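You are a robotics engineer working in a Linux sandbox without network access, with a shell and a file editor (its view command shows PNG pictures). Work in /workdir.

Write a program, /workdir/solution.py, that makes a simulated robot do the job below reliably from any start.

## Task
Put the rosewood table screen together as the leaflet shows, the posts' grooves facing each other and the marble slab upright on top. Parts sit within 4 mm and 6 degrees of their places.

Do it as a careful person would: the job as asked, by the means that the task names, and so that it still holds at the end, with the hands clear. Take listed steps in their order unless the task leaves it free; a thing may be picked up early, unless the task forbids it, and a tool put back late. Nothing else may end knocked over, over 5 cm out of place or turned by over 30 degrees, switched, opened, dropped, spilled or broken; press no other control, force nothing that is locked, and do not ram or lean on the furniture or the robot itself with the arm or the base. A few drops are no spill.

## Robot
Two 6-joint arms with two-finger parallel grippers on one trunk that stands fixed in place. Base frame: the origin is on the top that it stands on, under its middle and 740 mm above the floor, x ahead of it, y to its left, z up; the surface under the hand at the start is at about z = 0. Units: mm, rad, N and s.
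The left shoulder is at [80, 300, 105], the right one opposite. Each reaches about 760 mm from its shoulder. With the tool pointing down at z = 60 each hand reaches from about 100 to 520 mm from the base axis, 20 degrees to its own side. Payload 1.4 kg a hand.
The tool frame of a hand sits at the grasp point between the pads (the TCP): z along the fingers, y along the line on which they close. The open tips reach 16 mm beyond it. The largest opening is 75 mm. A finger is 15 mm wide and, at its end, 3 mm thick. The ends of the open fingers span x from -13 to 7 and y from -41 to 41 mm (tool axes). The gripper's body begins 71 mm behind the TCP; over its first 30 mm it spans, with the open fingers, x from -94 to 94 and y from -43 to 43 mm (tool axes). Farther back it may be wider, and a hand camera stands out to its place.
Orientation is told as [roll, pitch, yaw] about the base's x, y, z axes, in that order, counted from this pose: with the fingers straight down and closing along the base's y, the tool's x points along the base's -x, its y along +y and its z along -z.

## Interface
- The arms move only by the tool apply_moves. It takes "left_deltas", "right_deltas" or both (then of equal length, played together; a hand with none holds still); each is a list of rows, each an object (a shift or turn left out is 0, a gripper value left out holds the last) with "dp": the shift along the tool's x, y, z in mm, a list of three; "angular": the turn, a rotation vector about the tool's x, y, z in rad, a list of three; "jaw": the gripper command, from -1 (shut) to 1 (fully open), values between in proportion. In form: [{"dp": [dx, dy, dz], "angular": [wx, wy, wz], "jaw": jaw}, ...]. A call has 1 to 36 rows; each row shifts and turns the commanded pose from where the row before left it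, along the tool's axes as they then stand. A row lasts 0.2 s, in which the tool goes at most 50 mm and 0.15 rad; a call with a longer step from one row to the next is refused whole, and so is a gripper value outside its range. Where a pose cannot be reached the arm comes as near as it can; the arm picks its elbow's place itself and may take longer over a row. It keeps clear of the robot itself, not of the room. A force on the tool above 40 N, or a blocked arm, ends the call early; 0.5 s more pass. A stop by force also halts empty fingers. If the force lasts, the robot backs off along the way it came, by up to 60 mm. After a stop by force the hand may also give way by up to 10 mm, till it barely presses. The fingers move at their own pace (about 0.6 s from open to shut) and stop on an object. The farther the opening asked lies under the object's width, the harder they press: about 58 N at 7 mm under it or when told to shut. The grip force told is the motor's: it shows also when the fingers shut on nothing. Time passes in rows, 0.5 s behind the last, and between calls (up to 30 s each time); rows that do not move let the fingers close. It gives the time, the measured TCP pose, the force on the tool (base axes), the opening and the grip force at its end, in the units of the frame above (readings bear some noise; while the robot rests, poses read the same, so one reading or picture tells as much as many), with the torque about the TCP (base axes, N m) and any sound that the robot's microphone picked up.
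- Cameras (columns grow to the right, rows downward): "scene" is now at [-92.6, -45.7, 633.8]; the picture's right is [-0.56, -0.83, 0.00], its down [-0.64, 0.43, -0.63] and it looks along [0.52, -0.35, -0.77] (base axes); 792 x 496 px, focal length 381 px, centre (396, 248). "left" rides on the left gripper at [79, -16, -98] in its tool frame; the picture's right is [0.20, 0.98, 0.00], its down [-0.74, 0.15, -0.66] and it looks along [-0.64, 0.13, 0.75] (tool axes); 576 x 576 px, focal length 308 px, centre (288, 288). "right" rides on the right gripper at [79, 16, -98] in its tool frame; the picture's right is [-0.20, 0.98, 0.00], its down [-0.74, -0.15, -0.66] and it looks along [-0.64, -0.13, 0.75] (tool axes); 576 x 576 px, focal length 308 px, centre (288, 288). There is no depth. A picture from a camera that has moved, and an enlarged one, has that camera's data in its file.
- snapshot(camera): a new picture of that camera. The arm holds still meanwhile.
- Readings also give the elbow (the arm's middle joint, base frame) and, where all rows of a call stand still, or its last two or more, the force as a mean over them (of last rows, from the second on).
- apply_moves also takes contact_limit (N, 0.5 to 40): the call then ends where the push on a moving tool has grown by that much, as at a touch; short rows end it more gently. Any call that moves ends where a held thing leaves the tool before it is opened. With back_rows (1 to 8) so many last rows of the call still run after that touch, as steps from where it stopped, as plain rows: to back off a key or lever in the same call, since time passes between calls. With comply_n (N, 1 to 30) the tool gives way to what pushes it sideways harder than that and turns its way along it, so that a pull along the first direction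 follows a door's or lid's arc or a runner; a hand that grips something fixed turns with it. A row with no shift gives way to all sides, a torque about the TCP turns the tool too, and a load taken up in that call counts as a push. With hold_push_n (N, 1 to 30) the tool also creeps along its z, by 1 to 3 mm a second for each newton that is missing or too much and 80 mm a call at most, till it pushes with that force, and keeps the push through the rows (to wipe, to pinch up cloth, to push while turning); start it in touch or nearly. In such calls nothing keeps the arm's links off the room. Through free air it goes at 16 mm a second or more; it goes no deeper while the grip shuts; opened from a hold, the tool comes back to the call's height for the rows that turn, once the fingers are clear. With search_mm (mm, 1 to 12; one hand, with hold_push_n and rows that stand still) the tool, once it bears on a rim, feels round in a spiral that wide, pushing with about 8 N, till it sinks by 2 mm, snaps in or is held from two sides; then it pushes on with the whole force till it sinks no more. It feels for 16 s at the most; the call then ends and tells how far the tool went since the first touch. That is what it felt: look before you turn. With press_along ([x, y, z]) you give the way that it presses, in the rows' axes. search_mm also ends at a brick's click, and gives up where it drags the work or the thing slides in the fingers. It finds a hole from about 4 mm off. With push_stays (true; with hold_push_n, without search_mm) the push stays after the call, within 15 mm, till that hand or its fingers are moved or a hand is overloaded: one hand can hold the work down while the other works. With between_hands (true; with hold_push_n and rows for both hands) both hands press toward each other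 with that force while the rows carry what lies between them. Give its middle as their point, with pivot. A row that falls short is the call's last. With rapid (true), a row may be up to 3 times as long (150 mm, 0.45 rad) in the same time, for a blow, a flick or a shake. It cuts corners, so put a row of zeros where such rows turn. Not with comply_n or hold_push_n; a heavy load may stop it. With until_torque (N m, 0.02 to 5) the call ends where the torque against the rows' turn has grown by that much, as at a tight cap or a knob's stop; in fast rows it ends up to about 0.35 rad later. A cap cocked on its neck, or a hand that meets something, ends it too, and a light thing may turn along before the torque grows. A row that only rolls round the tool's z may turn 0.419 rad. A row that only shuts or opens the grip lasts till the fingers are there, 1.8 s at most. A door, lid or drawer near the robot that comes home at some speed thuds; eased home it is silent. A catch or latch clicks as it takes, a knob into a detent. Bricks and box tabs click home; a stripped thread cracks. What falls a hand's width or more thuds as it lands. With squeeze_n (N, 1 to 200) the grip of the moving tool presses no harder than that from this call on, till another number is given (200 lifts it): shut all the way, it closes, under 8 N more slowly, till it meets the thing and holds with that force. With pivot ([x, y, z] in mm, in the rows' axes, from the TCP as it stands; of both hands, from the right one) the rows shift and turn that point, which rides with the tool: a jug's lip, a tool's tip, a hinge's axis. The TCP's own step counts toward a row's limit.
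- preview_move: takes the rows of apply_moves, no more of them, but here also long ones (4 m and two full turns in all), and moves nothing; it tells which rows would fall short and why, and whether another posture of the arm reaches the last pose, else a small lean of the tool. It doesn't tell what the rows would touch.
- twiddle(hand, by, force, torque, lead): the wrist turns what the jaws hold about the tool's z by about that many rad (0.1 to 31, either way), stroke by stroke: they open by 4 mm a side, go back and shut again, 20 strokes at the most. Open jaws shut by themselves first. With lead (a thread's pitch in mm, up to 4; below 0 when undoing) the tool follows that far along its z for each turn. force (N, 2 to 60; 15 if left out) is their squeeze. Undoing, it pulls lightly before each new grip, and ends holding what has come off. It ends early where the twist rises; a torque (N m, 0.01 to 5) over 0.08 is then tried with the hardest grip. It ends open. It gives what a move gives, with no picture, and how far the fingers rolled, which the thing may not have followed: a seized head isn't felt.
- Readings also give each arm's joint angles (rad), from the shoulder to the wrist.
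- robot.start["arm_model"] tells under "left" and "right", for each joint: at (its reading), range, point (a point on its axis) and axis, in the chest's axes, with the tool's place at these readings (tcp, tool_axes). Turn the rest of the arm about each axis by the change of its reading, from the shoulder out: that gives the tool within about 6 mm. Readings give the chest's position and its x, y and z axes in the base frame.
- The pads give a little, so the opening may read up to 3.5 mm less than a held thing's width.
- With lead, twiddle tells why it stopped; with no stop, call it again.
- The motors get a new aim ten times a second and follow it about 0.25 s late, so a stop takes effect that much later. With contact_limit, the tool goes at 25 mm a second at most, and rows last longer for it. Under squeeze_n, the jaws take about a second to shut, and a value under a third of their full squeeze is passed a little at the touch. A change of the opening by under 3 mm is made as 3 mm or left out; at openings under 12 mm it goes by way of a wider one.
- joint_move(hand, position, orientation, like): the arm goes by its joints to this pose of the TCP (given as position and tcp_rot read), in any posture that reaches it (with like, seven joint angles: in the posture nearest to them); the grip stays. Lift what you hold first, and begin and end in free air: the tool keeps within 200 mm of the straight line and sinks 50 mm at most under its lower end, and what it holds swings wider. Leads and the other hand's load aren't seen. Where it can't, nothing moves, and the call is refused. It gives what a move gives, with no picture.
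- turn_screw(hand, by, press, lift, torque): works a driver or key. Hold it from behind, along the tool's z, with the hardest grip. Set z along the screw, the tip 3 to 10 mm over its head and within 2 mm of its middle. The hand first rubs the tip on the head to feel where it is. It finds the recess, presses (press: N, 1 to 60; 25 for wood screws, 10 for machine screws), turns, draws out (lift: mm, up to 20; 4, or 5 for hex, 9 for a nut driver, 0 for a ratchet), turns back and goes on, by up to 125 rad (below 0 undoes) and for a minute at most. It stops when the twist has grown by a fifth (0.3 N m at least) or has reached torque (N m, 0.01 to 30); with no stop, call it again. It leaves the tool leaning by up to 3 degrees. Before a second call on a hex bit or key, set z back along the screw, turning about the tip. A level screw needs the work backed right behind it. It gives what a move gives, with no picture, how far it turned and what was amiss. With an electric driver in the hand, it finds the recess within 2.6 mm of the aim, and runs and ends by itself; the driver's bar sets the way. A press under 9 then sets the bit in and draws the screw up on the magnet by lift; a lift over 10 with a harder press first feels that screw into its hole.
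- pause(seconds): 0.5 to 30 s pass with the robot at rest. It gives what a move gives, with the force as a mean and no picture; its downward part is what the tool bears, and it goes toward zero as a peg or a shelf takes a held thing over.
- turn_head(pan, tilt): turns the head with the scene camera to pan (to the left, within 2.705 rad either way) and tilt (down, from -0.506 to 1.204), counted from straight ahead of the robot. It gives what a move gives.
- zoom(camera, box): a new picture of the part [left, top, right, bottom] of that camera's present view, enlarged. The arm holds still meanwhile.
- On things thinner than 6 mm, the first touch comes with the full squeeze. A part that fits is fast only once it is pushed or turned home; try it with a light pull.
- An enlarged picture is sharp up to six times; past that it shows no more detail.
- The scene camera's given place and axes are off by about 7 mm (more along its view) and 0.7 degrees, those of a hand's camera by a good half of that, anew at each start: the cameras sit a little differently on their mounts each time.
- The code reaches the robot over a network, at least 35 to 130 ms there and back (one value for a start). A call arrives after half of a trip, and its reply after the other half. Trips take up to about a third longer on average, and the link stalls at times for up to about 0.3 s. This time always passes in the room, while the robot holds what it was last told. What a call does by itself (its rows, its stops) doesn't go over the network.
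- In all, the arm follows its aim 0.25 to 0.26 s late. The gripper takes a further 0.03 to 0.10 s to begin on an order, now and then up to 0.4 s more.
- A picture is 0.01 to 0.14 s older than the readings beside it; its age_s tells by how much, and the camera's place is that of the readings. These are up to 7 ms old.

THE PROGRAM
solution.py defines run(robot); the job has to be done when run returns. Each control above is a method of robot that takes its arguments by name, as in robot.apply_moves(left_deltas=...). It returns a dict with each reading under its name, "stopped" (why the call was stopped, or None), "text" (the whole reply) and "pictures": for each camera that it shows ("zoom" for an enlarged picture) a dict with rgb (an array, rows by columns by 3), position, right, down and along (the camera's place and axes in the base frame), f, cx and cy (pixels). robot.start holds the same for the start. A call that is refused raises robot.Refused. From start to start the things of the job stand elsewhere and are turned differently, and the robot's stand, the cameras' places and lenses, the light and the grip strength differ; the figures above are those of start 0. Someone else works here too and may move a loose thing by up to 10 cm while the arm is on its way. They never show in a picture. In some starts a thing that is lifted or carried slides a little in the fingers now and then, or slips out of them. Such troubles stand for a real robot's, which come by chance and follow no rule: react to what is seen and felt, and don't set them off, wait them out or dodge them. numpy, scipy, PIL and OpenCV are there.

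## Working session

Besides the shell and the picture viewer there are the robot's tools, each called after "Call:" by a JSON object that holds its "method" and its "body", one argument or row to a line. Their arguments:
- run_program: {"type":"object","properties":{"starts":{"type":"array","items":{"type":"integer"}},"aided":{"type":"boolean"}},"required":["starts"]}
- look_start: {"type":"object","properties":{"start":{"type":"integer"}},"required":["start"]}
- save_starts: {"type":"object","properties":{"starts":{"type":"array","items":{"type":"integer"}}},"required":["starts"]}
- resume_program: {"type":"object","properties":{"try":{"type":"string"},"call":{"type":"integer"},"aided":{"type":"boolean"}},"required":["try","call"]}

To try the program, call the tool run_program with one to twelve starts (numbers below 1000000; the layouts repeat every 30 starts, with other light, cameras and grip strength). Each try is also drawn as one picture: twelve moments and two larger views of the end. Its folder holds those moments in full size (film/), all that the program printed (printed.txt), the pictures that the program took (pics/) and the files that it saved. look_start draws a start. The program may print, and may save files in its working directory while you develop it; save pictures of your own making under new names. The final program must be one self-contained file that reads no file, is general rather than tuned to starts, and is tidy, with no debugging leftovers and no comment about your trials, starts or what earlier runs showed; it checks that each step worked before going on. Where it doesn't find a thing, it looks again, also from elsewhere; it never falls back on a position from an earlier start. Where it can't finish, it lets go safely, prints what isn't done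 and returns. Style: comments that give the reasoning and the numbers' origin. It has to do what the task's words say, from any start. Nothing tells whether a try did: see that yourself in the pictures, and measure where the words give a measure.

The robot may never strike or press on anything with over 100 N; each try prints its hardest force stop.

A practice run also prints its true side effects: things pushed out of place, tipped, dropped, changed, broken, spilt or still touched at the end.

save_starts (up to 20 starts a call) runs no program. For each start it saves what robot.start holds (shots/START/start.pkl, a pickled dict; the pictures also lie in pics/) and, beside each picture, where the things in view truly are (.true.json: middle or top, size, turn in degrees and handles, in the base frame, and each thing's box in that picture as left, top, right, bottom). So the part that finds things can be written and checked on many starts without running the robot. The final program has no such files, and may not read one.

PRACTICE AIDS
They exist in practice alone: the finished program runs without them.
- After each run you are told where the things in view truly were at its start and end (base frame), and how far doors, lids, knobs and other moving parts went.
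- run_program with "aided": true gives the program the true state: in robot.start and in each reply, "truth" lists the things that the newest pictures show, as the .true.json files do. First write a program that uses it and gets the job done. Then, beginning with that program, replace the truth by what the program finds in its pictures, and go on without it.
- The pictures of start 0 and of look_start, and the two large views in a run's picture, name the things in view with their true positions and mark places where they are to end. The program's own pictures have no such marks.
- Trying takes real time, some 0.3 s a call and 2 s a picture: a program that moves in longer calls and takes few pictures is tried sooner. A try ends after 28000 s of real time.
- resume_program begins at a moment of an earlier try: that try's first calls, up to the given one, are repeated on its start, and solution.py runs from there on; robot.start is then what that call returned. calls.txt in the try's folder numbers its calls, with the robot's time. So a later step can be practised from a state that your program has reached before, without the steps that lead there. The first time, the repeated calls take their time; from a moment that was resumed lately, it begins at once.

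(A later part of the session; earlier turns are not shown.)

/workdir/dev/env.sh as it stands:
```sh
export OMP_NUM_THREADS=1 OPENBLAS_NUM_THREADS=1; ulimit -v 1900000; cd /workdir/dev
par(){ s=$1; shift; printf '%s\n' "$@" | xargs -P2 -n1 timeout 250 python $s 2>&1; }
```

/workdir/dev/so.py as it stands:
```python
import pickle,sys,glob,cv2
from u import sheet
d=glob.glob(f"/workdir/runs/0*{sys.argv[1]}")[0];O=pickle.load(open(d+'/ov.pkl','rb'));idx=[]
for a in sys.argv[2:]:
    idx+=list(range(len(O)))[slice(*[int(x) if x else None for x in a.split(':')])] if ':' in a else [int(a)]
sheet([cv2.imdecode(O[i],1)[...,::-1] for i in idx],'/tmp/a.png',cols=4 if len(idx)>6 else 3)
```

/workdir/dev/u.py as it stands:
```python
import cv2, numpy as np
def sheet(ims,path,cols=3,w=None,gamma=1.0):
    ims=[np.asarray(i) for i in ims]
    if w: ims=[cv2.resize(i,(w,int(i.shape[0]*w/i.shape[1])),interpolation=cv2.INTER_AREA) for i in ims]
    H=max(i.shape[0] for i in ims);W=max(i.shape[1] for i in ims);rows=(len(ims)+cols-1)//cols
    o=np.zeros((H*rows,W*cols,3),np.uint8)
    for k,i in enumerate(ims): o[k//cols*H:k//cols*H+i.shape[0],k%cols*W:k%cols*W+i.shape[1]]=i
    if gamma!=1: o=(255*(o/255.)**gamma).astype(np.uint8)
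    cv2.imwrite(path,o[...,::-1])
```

View /tmp/a.png

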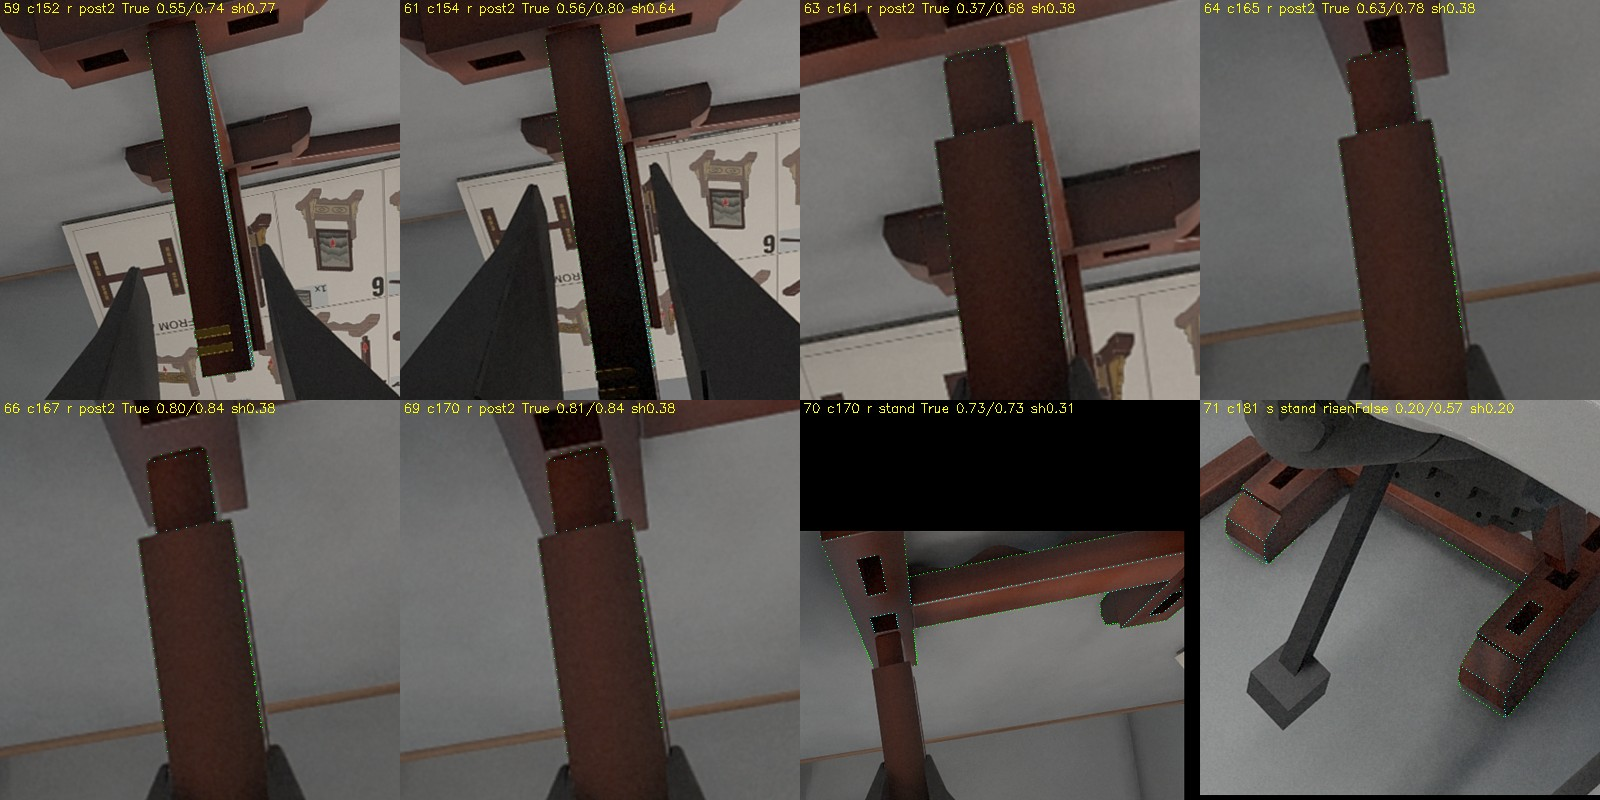

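```bash
cd /workdir/dev; . ./env.sh; ./lg 22_start2 205 225 | cut -c1-200; ./lg 22_start2 283 345 "line to" | cut -c1-160 | head -40; python so.py 22_start2 84 86 87 88 104 106 108 107
```

```text
[205] line to [158. -95.4 73.7] miss [0.3 0.4 -0.3] F [-0.4 -0.9 -0.2] w 7.0
[206] jaw 20 -> 20.0
[207] line to [155.1 -84.7 90.3] miss [-0.6 1.2 1.1] F [0.1 -1.7 -0.7] w 20.0
[208] line to [150. -65.4 120.3] miss [0.3 1.8 0.5] F [-0.6 -1.8 -1.5] w 20.0
[209] fit 81 c209 r stand True 0.53/0.56 sh0.48 f 500 [1.2 0.4 0.1 0.2 -0.1 -0.1]
[209] fit 82 c209 r bracket4 True 0.74/0.77 sh0.55 f 500 [-0.1 0.1 -0.3 0.1 -0.6 -0.2]
[209] ## c209 373s plan(1s) bracket1:r -> ([280.0, -190.0], 0) tilt 15 drop 0
[210] jaw 27.5 -> 27.0
[214] fit 83 c214 r holder True 0.58/0.59 sh0.55 f 380 [0.8 0.6 0.2 0.1 0.1 -0.1]
[214] fit 84 c214 r bracket1 True 0.46/0.49 sh0.84 f 380 [-0.1 -0.2 0.2 0. 0.1 -0.3]
[215] line to [136.2 -18.2 105.2] miss [0.9 0.4 0.7] F [-1.6 -2.6 -1.4] w 27.0
[216] fit 85 c216 r holder True 0.56/0.57 sh0.49 f 345 [-0.5 -0.6 -0.9 -0.2 0.1 0.1]
[216] fit 86 c216 r bracket1 True 0.40/0.42 sh0.84 f 345 [0. -0.1 0.1 0. -0.1 -0.1]
[217] line to [136.1 -18.1 95.3] miss [-0.3 0. 0.7] F [-0.3 0.4 0.2] w 27.0
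[217] settled [-0.3 0. 0.7] rot [0.2 -0.1 -0.3] F [-0.3 0.4 0.2]
[218] line to [136.1 -18.1 83.3] miss [-0.4 -1. 0. ] F [0.4 -0.5 2.1] w 27.0
[219] jaw 0.0 -> 11.1
[220] line to [136. -16.8 110.5] miss [0.9 2.1 0.2] F [-0.9 0. -1.6] w 11.1
[221] line to [136. -16.8 126.5] miss [0.3 1.1 -0.1] F [-0.2 0.1 -1.5] w 11.1
[222] fit 87 c222 r bracket1 True 0.47/0.55 sh0.68 f 705 [2. 1.1 2.1 0.5 -2.2 0.2]
[283] fit 107 c283 s holder True 0.47/0.47 sh0.71 f 977 [-0.3 -0.1 -0.1 -0. 0. -0.2]
[283] fit 108 c283 s bracket2 False 0.12/0.26 sh0.58 f 977 [-0.6 1.1 -0.3 -2.4 -0.9 2.4]
[284] fit 109 c284 s stand True 0.51/0.52 sh0.81 f 1198 [-0.2 -0.3 -0. -0. -0. 0. ]
[285] fit 110 c285 s rail True 0.77/0.78 sh1.00 f 1774 [-0.3 -0.5 -0.2 -0. 0. 0.1]
[292] fit 111 c292 s bracket2 id 0.18 sh1.00 f 1774 [-0.9 1.5 0. 0. -0. 0.3]
[293] fit 112 c293 s bracket2 id 0.16 sh1.00 f 1774 [12.6 18.3 -0.1 0. 0. 6. ]
[294] fit 113 c294 s bracket2 id 0.28 sh1.00 f 1756 [6.7 2.4 0. 0. 0.1 -9.6]
[295] fit 114 c295 s bracket2 id 0.29 sh1.00 f 1763 [4.5 5. 0. 0. -0. -7. ]
[296] fit 115 c296 s bracket2 id 0.34 sh1.00 f 1774 [2.9 9.5 -0.1 -0.1 -0. -0.4]
[297] fit 116 c297 s bracket2 id 0.14 sh1.00 f 1774 [0.8 19.1 0. 0. -0. -12.2]
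[300] fit 117 c300 s bracket2 id 0.15 sh0.52 f 1763 [0.5 1.2 4.4 -1.9 1.2 1.1]
[301] fit 118 c301 s bracket2 id 0.23 sh0.45 f 1763 [-0.7 1.9 -3.4 -0. -1. 1.9]
[302] fit 119 c302 s bracket2 id 0.14 sh0.90 f 1756 [2.2 -2.8 6.2 2.8 1. 0.4]
[303] fit 120 c303 s bracket2 id 0.20 sh0.43 f 1763 [1.2 -0.5 -2.9 -0. 0.6 0.5]
[304] fit 121 c304 s bracket2 id 0.11 sh0.69 f 1774 [-2.7 0.6 -4.1 -1.1 -0.7 0.2]
[307] fit 122 c307 r holder True 0.64/0.64 sh0.74 f 308 [0.5 -0.4 -0.1 0. -0.1 0. ]
[307] fit 123 c307 r stand True 0.61/0.62 sh0.76 f 308 [-0.2 0.3 -0.3 -0.1 0.1 -0.2]
[308] fit 124 c308 r bracket2 id 0.27 sh0.36 f 1544 [0.9 1.4 0. -0. -0. -6.5]
[309] fit 125 c309 r bracket2 id 0.28 sh0.35 f 1531 [13.1 6.4 0. -0. -0. -3.4]
[314] fit 126 c314 l holder True 0.64/0.65 sh0.65 f 308 [-4.8 -3.8 -1.1 0.2 3. -1.6]
[314] fit 127 c314 l stand True 0.70/0.71 sh0.23 f 308 [0.3 -0.2 -0.1 -0. 0. -0. ]
[315] fit 128 c315 l bracket2 id 0.24 sh0.79 f 1316 [-0.5 7.7 -0. 0. 0. 7.5]
[316] fit 129 c316 l bracket2 id 0.25 sh0.62 f 1345 [-3. -16.1 -0. -0. 0. 8.9]
[317] fit 130 c317 l bracket2 id 0.33 sh0.53 f 1176 [-1.4 -2.5 -0. -0.1 -0. 12.7]
[322] fit 131 c322 r holder True 0.78/0.77 sh0.21 f 308 [0.6 0.3 0.4 0.1 0. -0.1]
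[322] fit 132 c322 r stand True 0.61/0.61 sh0.77 f 308 [-0.5 -0.1 -0.3 0. 0. -0.1]
[327] fit 133 c327 l holder True 0.75/0.75 sh0.44 f 308 [3.3 1.7 0.1 -0.5 -0.3 -0.2]
[327] fit 134 c327 l stand True 0.70/0.71 sh0.54 f 308 [1. 0.3 -0.7 -0.2 -0.2 -0. ]
[327] fit 135 c327 l rail True 0.87/0.88 sh1.00 f 308 [1.8 1.2 0.3 0. -0. -0.1]
[328] fit 136 c328 l bracket2 id 0.32 sh0.43 f 1544 [27.7 10.7 -0.1 0. 0. -2.7]
[329] fit 137 c329 l bracket2 id 0.28 sh0.62 f 1544 [7. -6.7 -0. 0. -0. -6.9]
[330] fit 138 c330 l bracket2 id 0.18 sh1.00 f 1544 [6.4 2.4 0. -0. -0. -4.7]
[340] fit 139 c340 l holder True 0.71/0.71 sh0.58 f 308 [-1.3 -2.7 1. -0.2 -0.1 -0.3]
[340] fit 140 c340 l stand True 0.71/0.71 sh0.28 f 308 [-0.1 -0.2 0. 0. -0. -0.1]
[341] fit 141 c341 l bracket2 id 0.29 sh1.00 f 1544 [8.4 2.2 -0. 0. -0. -16. ]
[342] fit 142 c342 l bracket2 id 0.44 sh1.00 f 1544 [6.5 -1.8 0.1 0.1 -0. -11.1]
[342] ## c342 Trouble: not found: bracket2.
[345] ## take stock
```

View /tmp/a.png

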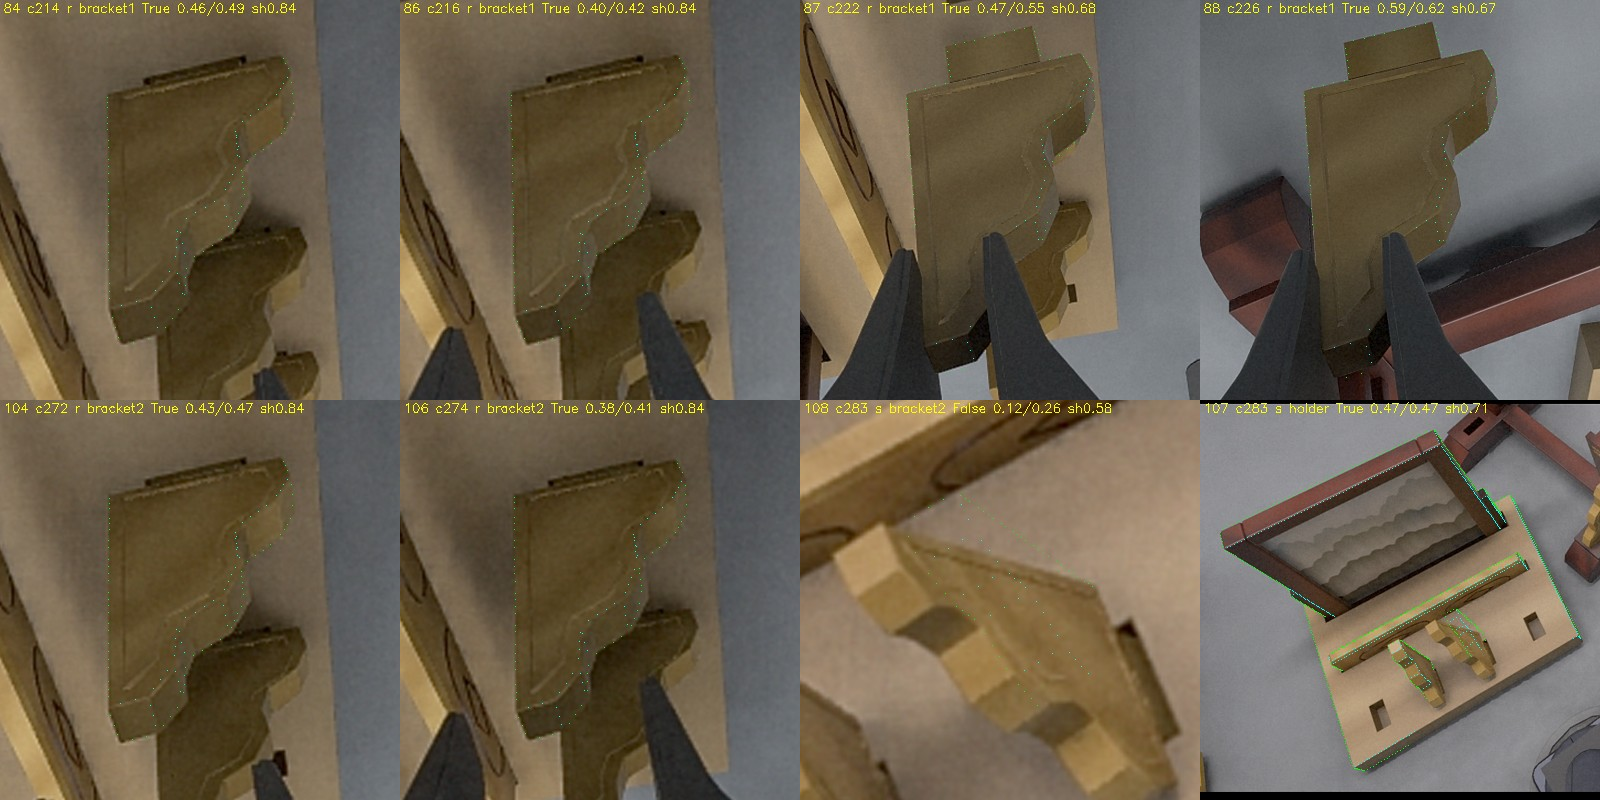

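```bash
cd /workdir/dev; . ./env.sh; ./lg 22_start15 72 118 | cut -c1-180; grep -n "left the tool" ../runs/*/log.txt | cut -c1-140; sed -n 80,86p ../runs/022_start15/calls.txt | cut -c1-200
```

```text
[72] fit 30 c72 r rail True 0.50/0.51 sh1.00 f 474 [0.9 1.2 -0.4 -0.1 -0.1 -0.3]
[72] ## c72 136s plan(7s) rail:r -> ([310.0, -250.0], 75) tilt 15 drop 0
[73] jaw 34 -> 34.0
[76] fit 31 c76 r rail True 0.49/0.50 sh1.00 f 541 [0.2 -0.2 -0.2 -0.1 -0.1 0. ]
[77] line to [308.1 -189.1 45.1] miss [-1.2 -0.2 0.3] F [0.3 0.8 1. ] w 34.0
[78] fit 32 c78 r rail True 0.47/0.48 sh1.00 f 493 [0.2 -0.1 -0.3 -0.1 -0. 0.1]
[79] line to [308.2 -188.9 35. ] miss [0.3 -0.3 0.1] F [-0.4 0.4 0.8] w 34.0
[79] settled [0.3 -0.3 0.1] rot [0.1 0.2 0. ] F [-0.4 0.4 0.8]
[80] line to [308.2 -188.9 23. ] miss [-0.1 -0.5 0.9] F [-0.6 -0.4 1.9] w 34.0
[81] jaw 0.0 -> 17.0
[82] line to [307.9 -188.6 47.7] miss [0.8 1.2 1.1] F [-0.2 0. -1.2] w 18.1
[83] ## STOP apply_moves stopped in row 1 (right hand): the held thing left the tool; the commanded pose is now the measured one
[83] ## c83 Trouble: the right arm was stopped in row 1 (right hand): the held thing left the tool; the commanded pose is now the measured one.
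[84] jaw 12.0 -> 11.8
[85] line to [307. -189.7 58.2] miss [1.7 0.3 2. ] F [1.2 0.9 -1.7] w 11.8
[87] ## take stock
[88] fit 33 c88 s holder True 0.54/0.55 sh0.53 f 1003 [4.8 0. -0.1 0. 0. -0.7]
[89] fit 34 c89 s stand True 0.59/0.59 sh1.00 f 1305 [0.4 0.4 -0. -0. 0. -0.1]
[90] fit 35 c90 s post1 True 0.50/0.51 sh1.00 f 1713 [-0.2 0.4 -1.4 -0.1 -0. -0. ]
[91] fit 36 c91 s post2 True 0.72/0.72 sh0.70 f 1696 [-0.1 0.2 -0.4 0.2 -0. 0. ]
[98] fit 37 c98 s leaflet2 id 0.62 sh0.35 f 947 [-6.1 1.2 -0. -0. -0. -1.2]
[101] fit 38 c101 s rail id 0.39 sh1.00 f 1713 [-7.4 1.3 -0.1 -0. 0. -1.6]
[108] fit 39 c108 s rail id 0.43 sh1.00 f 1713 [0.7 0.8 -0.3 0. -0.1 0.8]
[109] fit 40 c109 s rail id 0.35 sh1.00 f 1713 [3.7 -14.4 0.1 -0. -0. 3.6]
[110] fit 41 c110 s rail id 0.42 sh0.82 f 1713 [5.6 -14.3 0.1 -0. -0. 3.6]
[111] fit 42 c111 s rail id 0.34 sh1.00 f 1410 [-0.3 1.9 -7.9 -0.1 1.5 -0.2]
[114] fit 43 c114 r holder True 0.67/0.67 sh0.67 f 308 [-1.3 0.5 0.7 0.1 -0.2 0.2]
[114] fit 44 c114 r stand True 0.64/0.65 sh0.44 f 308 [-0.5 -0.5 0.3 -0.1 0. -0.1]
[114] fit 45 c114 r post2 True 0.50/0.50 sh0.28 f 308 [0.1 0.2 0.3 -0. 0. 0. ]
[117] fit 46 c117 r holder True 0.62/0.62 sh0.47 f 308 [-0.3 0.9 2. 0.2 -0.2 0.4]
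[117] fit 47 c117 r stand True 0.67/0.67 sh0.87 f 308 [0.4 -0.2 0.1 -0. -0. 0. ]
[117] fit 48 c117 r post2 True 0.69/0.69 sh0.16 f 308 [0. 0.1 0.1 -0.1 0. -0. ]
[118] fit 49 c118 r rail id 0.72 sh1.00 f 906 [3.1 0.5 -0.4 0. -0.2 0.6]
[118] ## EXC PicklingError("Can't pickle <class '<run_path>.Grasp'>: import of module '<run_path>' failed")
[118] Traceback (most recent call last):
[118] ## c118 File "solution.py", line 2495, in _
[118] ## rlr> rlr> rlr>
[118] ## end calls 118 pics 51 real 191s sim 161s
../runs/019_start1/log.txt:707:[408] ## STOP apply_moves stopped in row 4 (right hand): the held thing left the tool; the commanded pose is 
../runs/019_start1/log.txt:708:[408] ## c408 Trouble: the right arm was stopped in row 4 (right hand): the held thing left the tool; the com
../runs/022_start15/log.txt:114:[83] ## STOP apply_moves stopped in row 1 (right hand): the held thing left the tool; the commanded pose is 
../runs/022_start15/log.txt:115:[83] ## c83 Trouble: the right arm was stopped in row 1 (right hand): the held thing left the tool; the comm
80 121.1 s apply_moves
81 122.2 s apply_moves
82 124.8 s apply_moves
83 125.4 s apply_moves
84 126.2 s apply_moves
85 127.2 s apply_moves
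86 132.2 s apply_moves
```

```bash
cd /workdir; cat src/h_arm.py; cat src/e_vision.py
```

```text
# ---------------------------------------------------------------------------------------------
# Moving an arm
# ---------------------------------------------------------------------------------------------

MOST_ROWS = 36
CREEP = 3.0            # mm a row; at this even pace the joints' friction stays the same
RUN_UP = 12.0          # mm of such motion after which the friction has settled
# N mm per rad, from pressing on the table.  The wrist is little more than a hinge.
STIFFNESS = np.array([80e3, 80e3, 80e3, 8e3, 8e3, 8e3])
# rad by which friction holds each joint short of its aim, and more for each N m that it bears;
# from moving the joints to and fro.
FRICTION = np.array([4, 3, 4, 5, 5, 5]) / 1000
FRICTION_PER_TORQUE = np.array([0, 1.2, 0.3, 0, 0, 0]) / 1000


class Arm:
    """Goals are true poses of the tool.  The aim sent to the motors differs from the goal by the
    believed error of the readings, and by a lead that makes up for friction and sag."""

    def __init__(self, robot, belief, side):
        self.robot, self.belief, self.side, self.nominal = robot, belief, side, NOMINAL[side]
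        self.mirror = np.array([-1, 1, 1, 1, -1, -1]) if side == 'left' else np.ones(6)
        self.squeezing = False
        self.restart(robot.start)
        # At the start the fingertips are within some millimetres of where they are read.
        belief.observe(None, side, self.aim, np.diag([1, 1, 1, 0, 0, 0]) / 4.0 ** 2)

    def reading(self, reply):
        rotation = Rotation.from_euler('xyz', reply[f'{self.side}_tcp_rot']).as_matrix()
        return make_pose(rotation, reply[f'{self.side}_position']) @ FINGERS_DOWN

    def restart(self, reply):
        """At the start and after a stop the robot aims at where the arm is."""
        self.aim = self.reading(reply)
        self.note(reply)
        self.goal, self.heading, self.lead = self.joints(), np.zeros(6), np.zeros(6)

    def note(self, reply):
        """Take in a reply.  Joint and tool readings bear separate noise, so both are used."""
        told = np.array(reply[f'{self.side}_joint angles'])
        told = self.mirror * np.r_[told[[0, 1, 3, 4]], np.pi / 2 - told[5], -told[6]]
        solved = self.nominal.joints(self.reading(reply))
        self.note_joints(told if np.isnan(solved).any() else (told + solved) / 2,
                         reply[f'{self.side}_gripper_width'])

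    def note_joints(self, joints, opening):
        self.belief.read_arm(self.side, joints, self.nominal.joints(self.aim), opening)

    def pose(self):
        return self.belief.pose(self.side)

    def joints(self):
        return self.belief.joints[self.side]

    def opening(self):
        return self.belief.opening[self.side]

    def check(self, reply):
        if reply['stopped']:
            self.restart(reply)
            raise Trouble(f"the {self.side} arm was {reply['stopped']}")
        self.note(reply)

    def play(self, rows):
        self.check(self.robot.apply_moves(**{f'{self.side}_deltas': rows}))

    def anchor(self):
        """Rows only add to the robot's own aim, which is not told; a joint move sets it outright."""
        q = self.goal * self.mirror
        with contextlib.suppress(self.robot.Refused):
            self.check(self.robot.joint_move(
                hand=self.side, position=self.aim[:3, 3].tolist(),
                orientation=Rotation.from_matrix((self.aim @ FINGERS_DOWN)[:3, :3]).as_euler('xyz').tolist(),
                like=[q[0], q[1], 0.0, q[2], q[3], np.pi / 2 - q[4], -q[5]]))

    def set_opening(self, opening):
        self.squeezing = opening == 0
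        self.play([{'jaw': 2 * opening / WIDEST - 1}])

    def bracing(self, q, newtons, point):
        """The lead with which this point of the tool pushes straight up, without moving."""
        links = self.nominal.links(q)
        point = links[-1][:3] @ [*point, 1]
        return newtons / STIFFNESS * [np.cross(link[:3, axis], point - link[:3, 3])[2]
                                      for link, axis in zip(links, JOINT_AXES)]

    def follow(self, way, push=0.0, point=(0, 0, 0)):
        """Lead the joints through these readings, one to a row, and push a point of the tool down."""
        aims = [self.aim]
        for q in way:
            # Friction changes sides as soon as a joint turns back.
            self.heading, self.goal = np.clip(self.heading + (q - self.goal) / 0.002, -1, 1), q
            friction = FRICTION + FRICTION_PER_TORQUE * np.abs(self.belief.torques(self.side, q))
            q = (q + self.lead + friction * self.heading
                 + self.bracing(q, *self.belief.load[self.side]) - self.bracing(q, push, point))
            aim = self.nominal.tool(np.clip(q, JOINT_LOW + 0.005, JOINT_HIGH - 0.005))
            aims.extend(straight(aims[-1], aim, 45.0, 0.145))
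        motions = [untwist(inverse(a) @ b).tolist() for a, b in zip(aims, aims[1:])]
        for first in range(0, len(motions), MOST_ROWS):
            self.aim = aims[:first + MOST_ROWS + 1][-1]
            self.play([{'dp': motion[:3], 'angular': motion[3:]} for motion in motions[first:first + MOST_ROWS]])

    def joints_for(self, goal):
        """What the joints will read when the tool is truly at the goal."""
        q = self.joints()
        for _ in range(2):
            q = self.belief.linkage(self.side, q).joints(goal)
            if slack(q) < -0.02:
                raise Trouble(f'a pose is out of reach of the {self.side} arm')
        return q

    def line(self, goals, step=CREEP, push=0.0, point=(0, 0, 0)):
        """Go straight to one goal or through several, at this many mm a row, pushing a point down."""
        corners = [self.goal, *map(self.joints_for, np.reshape(goals, (-1, 4, 4)))]
        way = []
        for a, b in zip(corners, corners[1:]):
            poses = straight(self.nominal.tool(a), self.nominal.tool(b), step, step / 100)
            way += [*self.nominal.joints(poses[:-1]), b]
        self.follow([q for q in way if np.isfinite(q).all()], push, point)

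    def swing(self, corners):
        """Go through these joint readings, all joints evenly; only for free air."""
        self.lead = np.zeros(6)
        for corner in corners:
            self.follow(self.nominal.between(self.goal, corner, 30))
        self.anchor()

    def travel(self, space, q, skin, margins):
        """Go round the obstacles to these joint angles, keeping the widest margin that allows it."""
        for margin in margins:
            corners = space.route(self.joints(), q, skin, margin)
            if corners:
                self.swing(corners)
                return True
        return False

    def miss(self, goal, point=(0, 0, 0)):
        """From where this point of the tool is, to where it should be."""
        return (goal - self.pose())[:3] @ [*point, 1]

    def learn(self, goal, share=1.0):
        """Add a share of what the joints fall short of the goal to the lead."""
        self.lead = np.clip(self.lead + share * (self.joints_for(goal) - self.joints()), -0.06, 0.06)

    def settle(self, goal, back, tolerance, point=(0, 0, 0)):
        """Come to the goal from the direction `back`, until the point is true across that direction.

        Friction is known only roughly.  Arriving just as the arm will go on makes what is left of
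        it repeat, so that the lead can take it out.  Every move also scatters by up to 1 mm, so
        later rounds count for less.
        """
        for share in (1.0, 0.7, 0.5, 0.5):
            self.line([shift(*RUN_UP * unit(back)) @ goal, goal])
            miss = self.miss(goal, point)
            close = np.linalg.norm(np.cross(miss, unit(back))) < tolerance and np.linalg.norm(miss) < 2 * tolerance
            self.learn(goal, 0.5 if close else share)
            if close:
                return


# ---------------------------------------------------------------------------------------------
# Seeing: fitting edge models to pictures, and searching pictures by colour
# ---------------------------------------------------------------------------------------------

Edges = namedtuple('Edges', 'points ways weights siblings')
Fit = namedtuple('Fit', 'pose information support shown')
MODEL_ERROR = 0.2      # mm by which one edge of a model may be off, all along it
PIXEL_ERROR = 0.4      # scatter of a single sample of an edge


def camera_pose(picture):
    axes = np.array([picture['right'], picture['down'], picture['along']], float).T
    return make_pose(Rotation.from_matrix(axes).as_matrix(), picture['position'])


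class View:
    """One picture, taken by the camera that is this node of the belief."""

    def __init__(self, camera, picture):
        self.camera, self.rgb = camera, picture['rgb'].astype(np.float32)
        self.focal = picture['f']
        self.middle = np.array([picture['cx'], picture['cy']]) - 0.5    # pixel centres are whole
        self.size = np.array(self.rgb.shape[1::-1])
        red, green, blue = np.moveaxis(self.rgb, 2, 0)
        # Rosewood in glare is as bright as the table, so colour differences count as edges too.
        channels = np.dstack([(red + green + blue) / 3, 1.2 * (red - green), 0.8 * (green - blue)])
        self.channels = cv2.GaussianBlur(channels, (0, 0), 0.8)

    def project(self, points):
        """Pixels of points given in the camera's frame."""
        return self.middle + self.focal * points[..., :2] / np.maximum(points[..., 2:], 1.0)

    def covers(self, points, border=4):
        pixels = self.project(points)
        return ((pixels > border) & (pixels < self.size - 1 - border)).all(-1) & (points[..., 2] > 20)

    def normals(self, pose, edges):
        """Pixels of the edge samples, the edges' unit normals there, and pixels per mm."""
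        points = apply(pose, edges.points)
        pixels = self.project(points)
        along = unit(self.project(apply(pose, edges.points + 0.2 * edges.ways)) - pixels)
        return pixels, along[:, ::-1] * [-1, 1], self.focal / np.maximum(points[:, 2], 1.0)

    def motion(self, pose, points):
        """Sideways motion of the points, in mm as the camera sees it, for each twist of the pose."""
        seen = apply(pose, points)
        across = (np.eye(3)[:2] - (seen[:, :2] / seen[:, 2:])[..., None] * np.eye(3)[2]) @ pose[:3, :3]
        return np.concatenate([across, np.cross(points[:, None], across)], 2)

    def nearest_edges(self, pixels, normals, reach):
        """The clearest edge within about `reach` pixels along each normal: pixel, clarity 0..1."""
        offsets = np.arange(-np.ceil(2.5 * reach + 1), np.ceil(2.5 * reach + 1) + 0.1, 0.5)
        profile = 0
        for beside in (-2.0, 0.0, 2.0):
            line = (pixels + beside * normals[:, ::-1] * [-1, 1])[:, None]
            line = (line + offsets[:, None] * normals[:, None]).astype(np.float32)
            profile = profile + cv2.remap(self.channels, line, None, cv2.INTER_LINEAR,
                                          borderMode=cv2.BORDER_REPLICATE) / 3
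        slope = np.linalg.norm(profile[:, 4:] - profile[:, :-4], axis=2) / 2
        before, at, after, offsets = slope[:, :-2], slope[:, 1:-1], slope[:, 2:], offsets[3:-3]
        peaks = np.where((at > after) & (at >= before), at, 0)
        best = np.arange(len(at)), (np.sqrt(peaks) * np.exp(-0.5 * (offsets / reach) ** 2)).argmax(1)
        bend = np.minimum(before[best] - 2 * at[best] + after[best], -1e-6)
        offset = offsets[best[1]] + np.clip(0.25 * (before[best] - after[best]) / bend, -0.25, 0.25)
        # A slope of 2.5 grey levels a pixel stands well out of the cameras' grain.
        return pixels + offset[:, None] * normals, peaks[best] ** 2 / (peaks[best] ** 2 + 2.5 ** 2)

    def edge_maps(self, factor, border):
        """Soft maps of the edges in eight directions, shrunk by a factor and given a border."""
        small = cv2.resize(self.channels, None, fx=factor, fy=factor, interpolation=cv2.INTER_AREA)
        small = cv2.GaussianBlur(small, (0, 0), 0.9)
        across, down = cv2.Sobel(small, -1, 1, 0) / 8, cv2.Sobel(small, -1, 0, 1) / 8
        slopes = [np.linalg.norm(across * np.cos(a) + down * np.sin(a), axis=2)
                  for a in np.arange(8, dtype=np.float32) * np.float32(np.pi / 8)]
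        return [np.pad(np.tanh(np.maximum(slopes[k] - 0.5 * slopes[k - 4], 0) / 3), border)
                for k in range(8)]

    def colour(self, name):
        """How much each pixel looks like a material, from its ratios to the picture's grey."""
        smooth = cv2.GaussianBlur(self.rgb, (0, 0), 0.8)
        logs = np.log((smooth / np.maximum(np.median(smooth[::4, ::4], (0, 1)), 1) + 0.08) / 1.08)
        red, yellow = logs[..., 0] - logs[..., 1], logs[..., :2].mean(2) - logs[..., 2]

        def ramp(value, low, high):
            return np.clip((value - low) / (high - low), 0, 1)

        # The grey table stays within 0.05 of 0; rosewood has red >= 0.1 even in glare and less
        # yellow than red; the pale woods have about twice as much yellow as red.
        if name == 'rosewood':
            return ramp(red, 0.03, 0.11) * ramp(1.3 * red - yellow, -0.08, 0.0)
        if name == 'boxwood':
            return ramp(yellow, 0.12, 0.25) * ramp(yellow - 1.4 * red, 0.0, 0.08)
        if name == 'paper':
            return ramp(logs.mean(2) + 2 * np.clip(yellow, 0, 0.15), 0.0, 1.1) * ramp(-yellow, -0.3, -0.2)
        return ramp(np.maximum(np.abs(red), np.abs(yellow) / 1.6), 0.12, 0.2)


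def visible_edges(view, members, pose, others):
    """The edge samples that should show, and the share of the model's own that this is.

    `members` are shapes with their poses in one rigid frame, whose pose before the camera is
    `pose`; `others` are bodies with their poses before the camera, and a margin for each.
    """
    parts, total = [], 0
    for shape, place in members:
        shown, outline = shape.seen_from(inverse(pose @ place)[:3, 3])
        total += shown.sum()
        seen = apply(pose @ place, shape.points)
        shown &= view.covers(seen)
        seen -= 0.5 * unit(seen)
        mates = [(body, pose @ at, 0.0) for body, at in members if at is not place]
        for body, at, margin in mates + others:
            back = inverse(at)
            shown[shown] = ~body.hides(back[:3, 3], apply(back, seen[shown]), margin)
        parts.append((apply(place, shape.points[shown]), shape.ways[shown] @ place[:3, :3].T,
                      np.where(outline[shown], 1.0, 0.5), shape.siblings[shown]))
    edges = Edges(*map(np.concatenate, zip(*parts)))
    return edges, len(edges.points) / max(total, 1)


def likely_poses(view, edges, pose, cov, count=3):
    """Poses, among those that the covariance allows, whose edges lie on edges of the picture.

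    Mostly the model is just shifted in the picture, so every shift is tried; the changes of its
    look are covered by random draws.
    """
    edges = Edges(*(field[::len(edges.points) // 130 + 1] for field in edges))
    motion = view.motion(pose, edges.points)
    common = motion.mean(0)
    scale = np.median(view.normals(pose, edges)[2])
    shifts = common @ cov @ common.T + 0.5 * np.eye(2)
    warp = np.sqrt(np.einsum('nik,kl,nil->', motion - common, cov, motion - common) / len(motion))
    factor = min(1.0, 1.6 / scale, 22 / (scale * np.sqrt(np.trace(shifts))))
    reach = int(2.8 * np.sqrt(shifts.diagonal().max()) * scale * factor) + 1
    maps = view.edge_maps(factor, reach)
    steps = np.arange(-reach, reach + 1) / (scale * factor)
    steps = np.dstack(np.meshgrid(steps, steps))
    unlikely = 0.006 * np.einsum('yxi,ij,yxj->yx', steps, np.linalg.inv(shifts), steps)
    follow = cov @ common.T @ np.linalg.inv(shifts)    # the likeliest twist for a shift
    random = np.random.default_rng(0)
    draws = random.multivariate_normal(np.zeros(6), 1.5 * cov, int(np.clip(10 * warp ** 2, 1, 90)))
    draws[0] = 0
    found = []
    for draw in draws - draws @ (follow @ common).T:
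        pixels, normals, _ = view.normals(pose @ twist(draw), edges)
        bins = np.round(np.arctan2(normals[:, 1], normals[:, 0]) / (np.pi / 8)).astype(int) % 8
        score = np.zeros(unlikely.shape, np.float32)
        for (x, y), k, weight in zip(((pixels + 0.5) * factor).astype(int), bins, edges.weights):
            patch = maps[k][y:y + 2 * reach + 1, x:x + 2 * reach + 1]
            if x >= 0 and y >= 0 and patch.shape == score.shape:
                score += patch if weight == 1 else weight * patch
        score = score / edges.weights.sum() - unlikely
        for _ in range(2):
            y, x = np.unravel_index(score.argmax(), score.shape)
            found.append((score[y, x], motion @ draw + steps[y, x]))
            score[max(y - 2, 0):y + 3, max(x - 2, 0):x + 3] = -1
    chosen = []
    for _, moved in sorted(found, key=lambda item: -item[0]):
        if len(chosen) < count and all(np.linalg.norm(moved - other, axis=1).mean() > 1.5 for other in chosen):
            chosen.append(moved)
    rates = motion.reshape(-1, 6)
    solve = np.linalg.solve(np.eye(6) + cov @ rates.T @ rates / 10, cov @ rates.T / 10)
    return [pose @ twist(solve @ moved.ravel()) for moved in chosen]


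def refine(view, edges, pose, expected, cov, reaches):
    """Pull the model onto the nearest edges, which are sought within ever fewer mm."""
    prior = np.linalg.inv(cov)
    for reach in reaches:
        pixels, normals, scale = view.normals(pose, edges)
        reach = max(reach * np.median(scale), 0.9)
        targets, clarity = view.nearest_edges(pixels, normals, reach)
        # The samples of one edge share its model error, so together they count as two.
        variance = (PIXEL_ERROR / scale) ** 2 + MODEL_ERROR ** 2 * np.maximum(edges.siblings / 2, 1)
        for _ in range(3):
            miss = ((targets - view.project(apply(pose, edges.points))) * normals).sum(1)
            agree = edges.weights * clarity / (1 + (miss / reach) ** 2) ** 2
            rates = np.einsum('ni,nik->nk', normals, view.motion(pose, edges.points))
            weighted = rates.T * (agree / variance)
            information = weighted @ rates
            pull = weighted @ (miss / scale) + prior @ untwist(inverse(pose) @ expected)
            pose = pose @ twist(np.linalg.solve(information + prior, pull))
    return pose, information, agree.sum() / edges.weights.sum()


def fit_model(view, members, expected, cov, others):
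    """Fit the members, as one rigid body, near their expected pose; None if too little shows."""
    cov = cov + spread(0.05, 0.02)
    edges, _ = visible_edges(view, members, expected, others)
    if len(edges.points) < 20:
        return None
    motion = view.motion(expected, edges.points)
    doubt = np.sqrt(np.einsum('nik,kl,nil->', motion, cov, motion) / len(motion))
    starts = [expected] + (likely_poses(view, edges, expected, cov) if doubt > 0.8 else [])

    def merit(result):
        off = untwist(inverse(expected) @ result[0])
        return result[2] - 0.003 * off @ np.linalg.solve(cov, off)

    pose = max((refine(view, edges, start, expected, cov, (min(doubt, 1.6), 1.0, 0.6))
                for start in starts), key=merit)[0]
    edges, shown = visible_edges(view, members, pose, others)
    if len(edges.points) < 20:
        return None
    return Fit(*refine(view, edges, pose, expected, cov, (0.6, 0.45, 0.4)), shown)


def probes(kind, rest):
    """Points that have the thing's colour, and pairs of points of which at least one has not."""
    random = np.random.default_rng(0)
    if kind == 'leaflet':
        # The blank margin of its face, and the air beside it.
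        face = turn(X, -np.arctan2(*LEAFLET_TOP))
        height = np.hypot(*LEAFLET_TOP)
        rim = [(x, 0, z, 0, 0, sign) for x in np.linspace(-190, 190, 9) for z, sign in ((0, -1), (height, 1))]
        rim += [(210 * sign, 0, z, sign, 0, 0) for z in np.linspace(20, height - 20, 9) for sign in (-1, 1)]
        rim = random.permutation(np.array(rim))
        outside = apply(face, rim[:, :3] + 10 * rim[:, 3:])
        return apply(face, rim[:, :3] - 8 * rim[:, 3:]), outside, outside
    shape = SHAPES[kind]
    corners = apply(rest, shape.corners)
    cloud = random.uniform(corners.min(0) - [12, 12, 0], corners.max(0) + [12, 12, 0], (6000, 3))
    own = apply(inverse(rest), cloud)
    inside = cloud[shape.holds(own, -2.5)][:36]
    skin = apply(rest, shape.skin)
    away = np.linalg.norm(cloud[:1500, None, :2] - skin[::3, :2], axis=2).min(1)
    ring = cloud[:1500][(away > 7) & (away < 11)] * [1, 1, 0]
    # As many at the ends as along the sides, or the table's wooden rim would pass for a post.
    bearings = np.arctan2(*(ring[:, :2] / np.abs(ring[:, :2]).max(0)).T)
    ring = ring[np.cos(bearings - np.arange(36)[:, None] * 137.5 * DEG).argmax(1)]
    # Seen at a slant the thing covers the table behind it, but not the air above that spot.
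    return inside, ring, ring + [0, 0, corners[:, 2].max()]


def silhouettes(view, eye, bodies, grow):
    """Mask of the pixels that these bodies (with poses in the base frame) cover."""
    mask = np.zeros(view.rgb.shape[:2], np.uint8)
    for body, pose in bodies:
        for solid in body.solids:
            seen = apply(inverse(eye) @ pose, solid)
            if (seen[:, 2] > 20).sum() >= 3:
                outline = cv2.convexHull(view.project(seen[seen[:, 2] > 20]).astype(np.int32))
                cv2.fillConvexPoly(mask, outline, 1)
                cv2.polylines(mask, [outline], True, 1, 2 * grow + 1)
    return mask > 0


def lookup(view, eye, image, points, default):
    """The image's values at points of the base frame; the default outside the picture."""
    seen = apply(inverse(eye), points)
    x, y = np.moveaxis(np.clip(view.project(seen) + 0.5, 0, view.size - 1).astype(int), -1, 0)
    return np.where(view.covers(seen, 0), image[y, x], default)


def search(view, eye, covered, kind, rest):
    """Places on the table where the colours fit the thing lying as `rest`: (score, pose), best first.

    Pixels that are `covered` by something known count neither for nor against it.
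    """
    unknown = 0.3
    looks = np.where(covered, unknown, view.colour(SHAPES[kind].colour))
    inside, low, high = probes(kind, rest)
    # Cell and angle are such that a probe moves by less than its distance from the outline.
    cell = {'leaflet': 10, 'holder': 6}.get(kind, 4)
    yaws = np.arange(0, 2 * np.pi, 1.4 * cell / SHAPES[kind].radius)
    spots = np.mgrid[-50:680:cell, -690:690:cell, 0:1].reshape(3, -1).T.astype(float)
    anchor = inside[np.linalg.norm(inside[:, :2], axis=1).argmin()] * [1, 1, 0]
    spots = spots[lookup(view, eye, looks, spots + [0, 0, inside[:, 2].min() + 4], 0) > 0.45]
    spots, turns = spots.repeat(len(yaws), 0), np.tile(np.arange(len(yaws)), len(spots))
    turned = [apply(turn(Z, yaws), points - anchor) for points in (inside, low, high)]
    for count, keep in ((4, 30000), (12, 3000), (36, 300)):
        on, near, above = (lookup(view, eye, looks, spots[:, None] + points[turns, :count], unknown)
                           for points in turned)
        score = on.mean(1) - np.minimum(near, above).mean(1)
        best = np.argsort(-score)[:keep]
        spots, turns, score = spots[best], turns[best], score[best]
    found = []
    for spot, k, value in zip(spots, turns, score):
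        pose = shift(*spot) @ turn(Z, yaws[k]) @ shift(*-anchor) @ rest
        centre = pose[:3] @ [*SHAPES[kind].centre, 1]
        if all(np.linalg.norm(centre - other) > 0.35 * SHAPES[kind].radius for _, _, other in found):
            found.append((value, pose, centre))
    return [(value, pose) for value, pose, _ in found]
```

```bash
cd /workdir/dev; . ./env.sh; cat lay.py; cat t5.py; sed -n 286,302p ../src/g_plan.py; cat ../src/c_body.py | sed -n 60,128p
```

```text
import json,glob,numpy as np
def layout(s):
    out=[]
    for c in ('scene','right','left'):
        for t in json.load(open(f'/workdir/shots/{s}/pics/000_{c}.true.json'))['things']:
            if not any(o['name']==t['name'] and o['centre']==t['centre'] for o in out): out.append(t)
    return out
if __name__=='__main__':
    for s in range(30):
        L=layout(s);f=lambda n:' '.join('(%d,%d,%d)'%(t['centre'][0],t['centre'][1],t['yaw']) for t in L if t['name']==n)
        print(s,'S',f('screen stand'),'P',f('grooved post'),'R',f('cross rail'),'H',f('carved panel'),'L',f('leaflet'),'C',f('column plinth'))
    print(sorted({t['name'] for s in range(30) for t in layout(s)}))
def poses(s):
    from core import shift,turn,X,Y,Z,DEG,SLOTS
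    out={};n=0
    for t in layout(s):
        x,y,z=t['centre'];a=t['yaw']*DEG;k=t['name']
        if k=='screen stand': out['stand']=shift(x,y)@turn(Z,a)
        if k=='grooved post': n+=1;out[f'post{n}']=shift(x,y,9)@turn(Z,a)@turn(Y,-90*DEG)@shift(z=-53.5)
        if k=='cross rail': out['rail']=shift(x,y)@turn(Z,a)
        if k=='carved panel':
            out['holder']=H=shift(x,y)@turn(Z,a+90*DEG)
            for nm,T in SLOTS.items(): out[nm]=H@T
        if k=='leaflet' and y<200: out['leaflet1']=shift(x,y)@turn(Z,a)@shift(0,-96.5)
    return out
import time,sys
from core import *
import k0,pickle;from lay import *
def world(s,seed=0):
    r=pickle.load(open(f'/workdir/shots/{s}/start.pkl','rb'));P=poses(s)
    if 'post2' not in P: P['post2']=shift(280,-430,0)@turn(Z,1.5)@RESTS['post'][0]
    if 'leaflet1' not in P:
        c=P['stand'][:2,3];P['leaflet1']=shift({19:385,7:500,16:480,12:450,22:440}.get(s,470),c[1])@turn(Z,-np.pi/2)
    q={h:NOMINAL[h].joints(k0.read(r,h)) for h in SIDES};parked={h:np.r_[q[h][0],PARKED[1:]] for h in SIDES}
    reach=np.vstack([apply(T,b.corners) for h in SIDES for qq in (q[h],parked[h]) for b,T in NOMINAL[h].bodies(qq,75)])
    room=Room(Belief(),parked,reach);room.widen(P)
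    return P,room
def desc(m):
    g=m.grasp.pose;h=m.goal@g;return f"{m.name}:{m.side[0]}"+(f">({m.goal[0,3]:.0f},{m.goal[1,3]:.0f},{np.degrees(np.arctan2(m.goal[1,0],m.goal[0,0])):.0f})" if not m.seat else '')+f"t{np.degrees(np.arccos(min(1,-h[2,2]))):.0f}"+(f"d{m.drop}" if m.drop else '')
def play(s,stop=99):
    P,room=world(s);standing={};filled=set();out=[];t=time.time();n=0
    for it in range(22):
        if len(filled)==9: break
        pl=Planner(room,P,standing,filled,[])
        if it==stop: return pl
        m=pl.next_move(n<4)
        if m is None: out.append(f'STUCK{it}');break
        out.append(desc(m))
        if m.name=='stand': P=pl.moved('stand',m.goal).scene;n+=1
        else:
            P={**P,m.name:m.goal}
            if m.seat:
                standing[m.seat]=m.name;L=inverse(P['stand'])@m.goal
                if min(gap(L,SEATS[m.seat]@y)[1] for y in SYMMETRIES[kind_of(m.name)])<.1: filled.add(m.seat)
    import resource;print(s,'%.0fs %dMB'%(time.time()-t,resource.getrusage(0).ru_maxrss/1e3),len(out),' '.join(out).replace('bracket','b').replace('post','p').replace('stand','S'),flush=True)
    return pl
if __name__=='__main__':
  for s in map(int,sys.argv[1:]): play(s)
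        if (name, gone) in self.known_picks:
            return self.known_picks[name, gone]
        found = self.known_picks[name, gone] = {}
        leans = np.array(LEANS.get(kind_of(name), [0]) if name not in self.assembly else [0])
        for side, (number, grasp) in itertools.product(SIDES, enumerate(GRASPS[kind_of(name)])):
            space, key = self.space(side, gone | {name}), (side, number)
            hand = self.scene[name] @ grasp.pose
            pads = shift(*(hand @ shift(z=10))[:3, 3]) @ turn(Z, np.arctan2(hand[1, 1], hand[0, 1]) - np.pi / 2)
            raised = shift(z=(grasp.opening / 2 + 4) * np.abs(leans) * DEG)    # the lower finger keeps its height
            hands = raised @ pads @ turn(X, leans * DEG) @ inverse(pads) @ hand
            costs = space.strain(hands, LIFT_OUT + 12, SLACK_NOW) + np.abs(leans) / 2
            costs += 4 * sum(tried[:2] == (name, side) and tried[2] is grasp for tried in self.failed)
            for cost, hand in cheapest(zip(costs, hands)):
                if cost < found.get(key, NO_MOVE)[0]:
                    cost += space.tightness(side, grasp, hand)
                    if cost < found.get(key, NO_MOVE)[0]:
                        found[key] = cost, hand
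        elbow = np.pi - np.arccos(at_elbow) + np.arctan2(FOREARM[1], FOREARM[0])
        return np.stack([yaw, shoulder, elbow, pitch + np.pi - shoulder - elbow, sway, roll], -1) - self.offsets

    def between(self, start, goal, step, angle=0.12):
        """Joints from start (left out) to goal, so close that the tool keeps to step and angle."""
        tools = self.tool(np.linspace(start, goal, 11))
        gaps = np.array([gap(a, b) for a, b in zip(tools, tools[1:])])
        return np.linspace(start, goal, int(10 * (gaps / [step, angle]).max()) + 2)[1:]

    def bodies(self, q, opening):
        """The moving bodies with their poses in the base frame."""
        links = self.links(q)
        return ([(body, links[-1] @ pose) for body, pose in hand_bodies(self.side, opening)]
                + [(body, links[link]) for link, body in LINKS.items()])


NOMINAL = {'right': Linkage('right', shift(60, -300)), 'left': Linkage('left', shift(60, 300))}


def slack(q):
    """Angle to the nearest end of a joint's range; negative where the pose is out of reach."""
    return np.nan_to_num(np.minimum(q - JOINT_LOW, JOINT_HIGH - q).min(-1), nan=-1.0)


def leaning(azimuth, tilt, roll=0):
    """Tool whose fingers point down and, by the tilt, toward the azimuth (all in degrees).

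    With roll 0 the camera is on the side opposite the azimuth: the low side, if tilt > 0.
    """
    return turn(Z, azimuth * DEG) @ turn(Y, -tilt * DEG) @ FINGERS_DOWN @ turn(Z, roll * DEG)


def finger_body(sign):
    """A finger in the tool frame, shut; from sections (z, x of the sloping back edge, thickness)."""
    pieces = (((17, -13, 3), (-10, -40, 9), (-28, -58, 16)),
              ((-28, -58, 16), (-44, -80, 32), (-50, -95, 33), (-60, -95, 33)))
    return Body([np.vstack([box((back, 6), (0, sign * thick), [z]) for z, back, thick in sections])
                 for sections in pieces], 5)


def camera_body(y):
    stalk = np.vstack([box([-20], (-4, 4), (-121, -111)), box([84], (y - 5, y + 5), (-109, -99))])
    return Body([stalk, rod((85, -105), 14.5, Y, (y - 12, y + 12))], 6)


# Outlines of the hand and the links, measured in pictures and rounded outward.
FINGERS = {sign: finger_body(sign) for sign in (1, -1)}
PALM = Body([box((-95, 6), (-43, 43), (-75, -55)), box((-95, -70), (-14, 14), (-100, -75)),
             rod((-44, 0), 32, Z, (-190, -75))], 8)
CAMERAS = {'right': camera_body(17.5), 'left': camera_body(-17.5)}
TURRET = Body([rod((0, 0), 50, Z, (0, 140)), box((-32, 42), (-102, 102), (0, 8))], 30)
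TRUNK = Body([rod((-5, 0), 58, Z, (0, 40)), rod((-15, 0), 45, Z, (0, 300))], 30)
LINKS = {1: Body([rod((0, 0), 38, Z, (-30, 230)), rod((0, UPPER_ARM), 44, Y, (-48, 48))], 25),
         2: Body([np.vstack([box((-25, 40), (-45, 45), (0, 80)), box([110], (-40, 40), (30, 90))]),
                  rod((0, FOREARM[1]), 34, X, (110, 280))], 25),
         3: Body([box((-38, 38), (-40, 40), (-74, 36)), rod((0, -WRIST_DROP), 37, X, (-40, 88))], 20)}


def hand_bodies(side, opening):
    """The bodies of a hand with their poses in the tool frame."""
    return ([(finger, shift(y=sign * opening / 2)) for sign, finger in FINGERS.items()]
            + [(PALM, np.eye(4)), (CAMERAS[side], np.eye(4))])


@functools.lru_cache(None)
def hand_skin(side, opening):
    return np.vstack([apply(pose, body.skin) for body, pose in hand_bodies(side, opening)])
```

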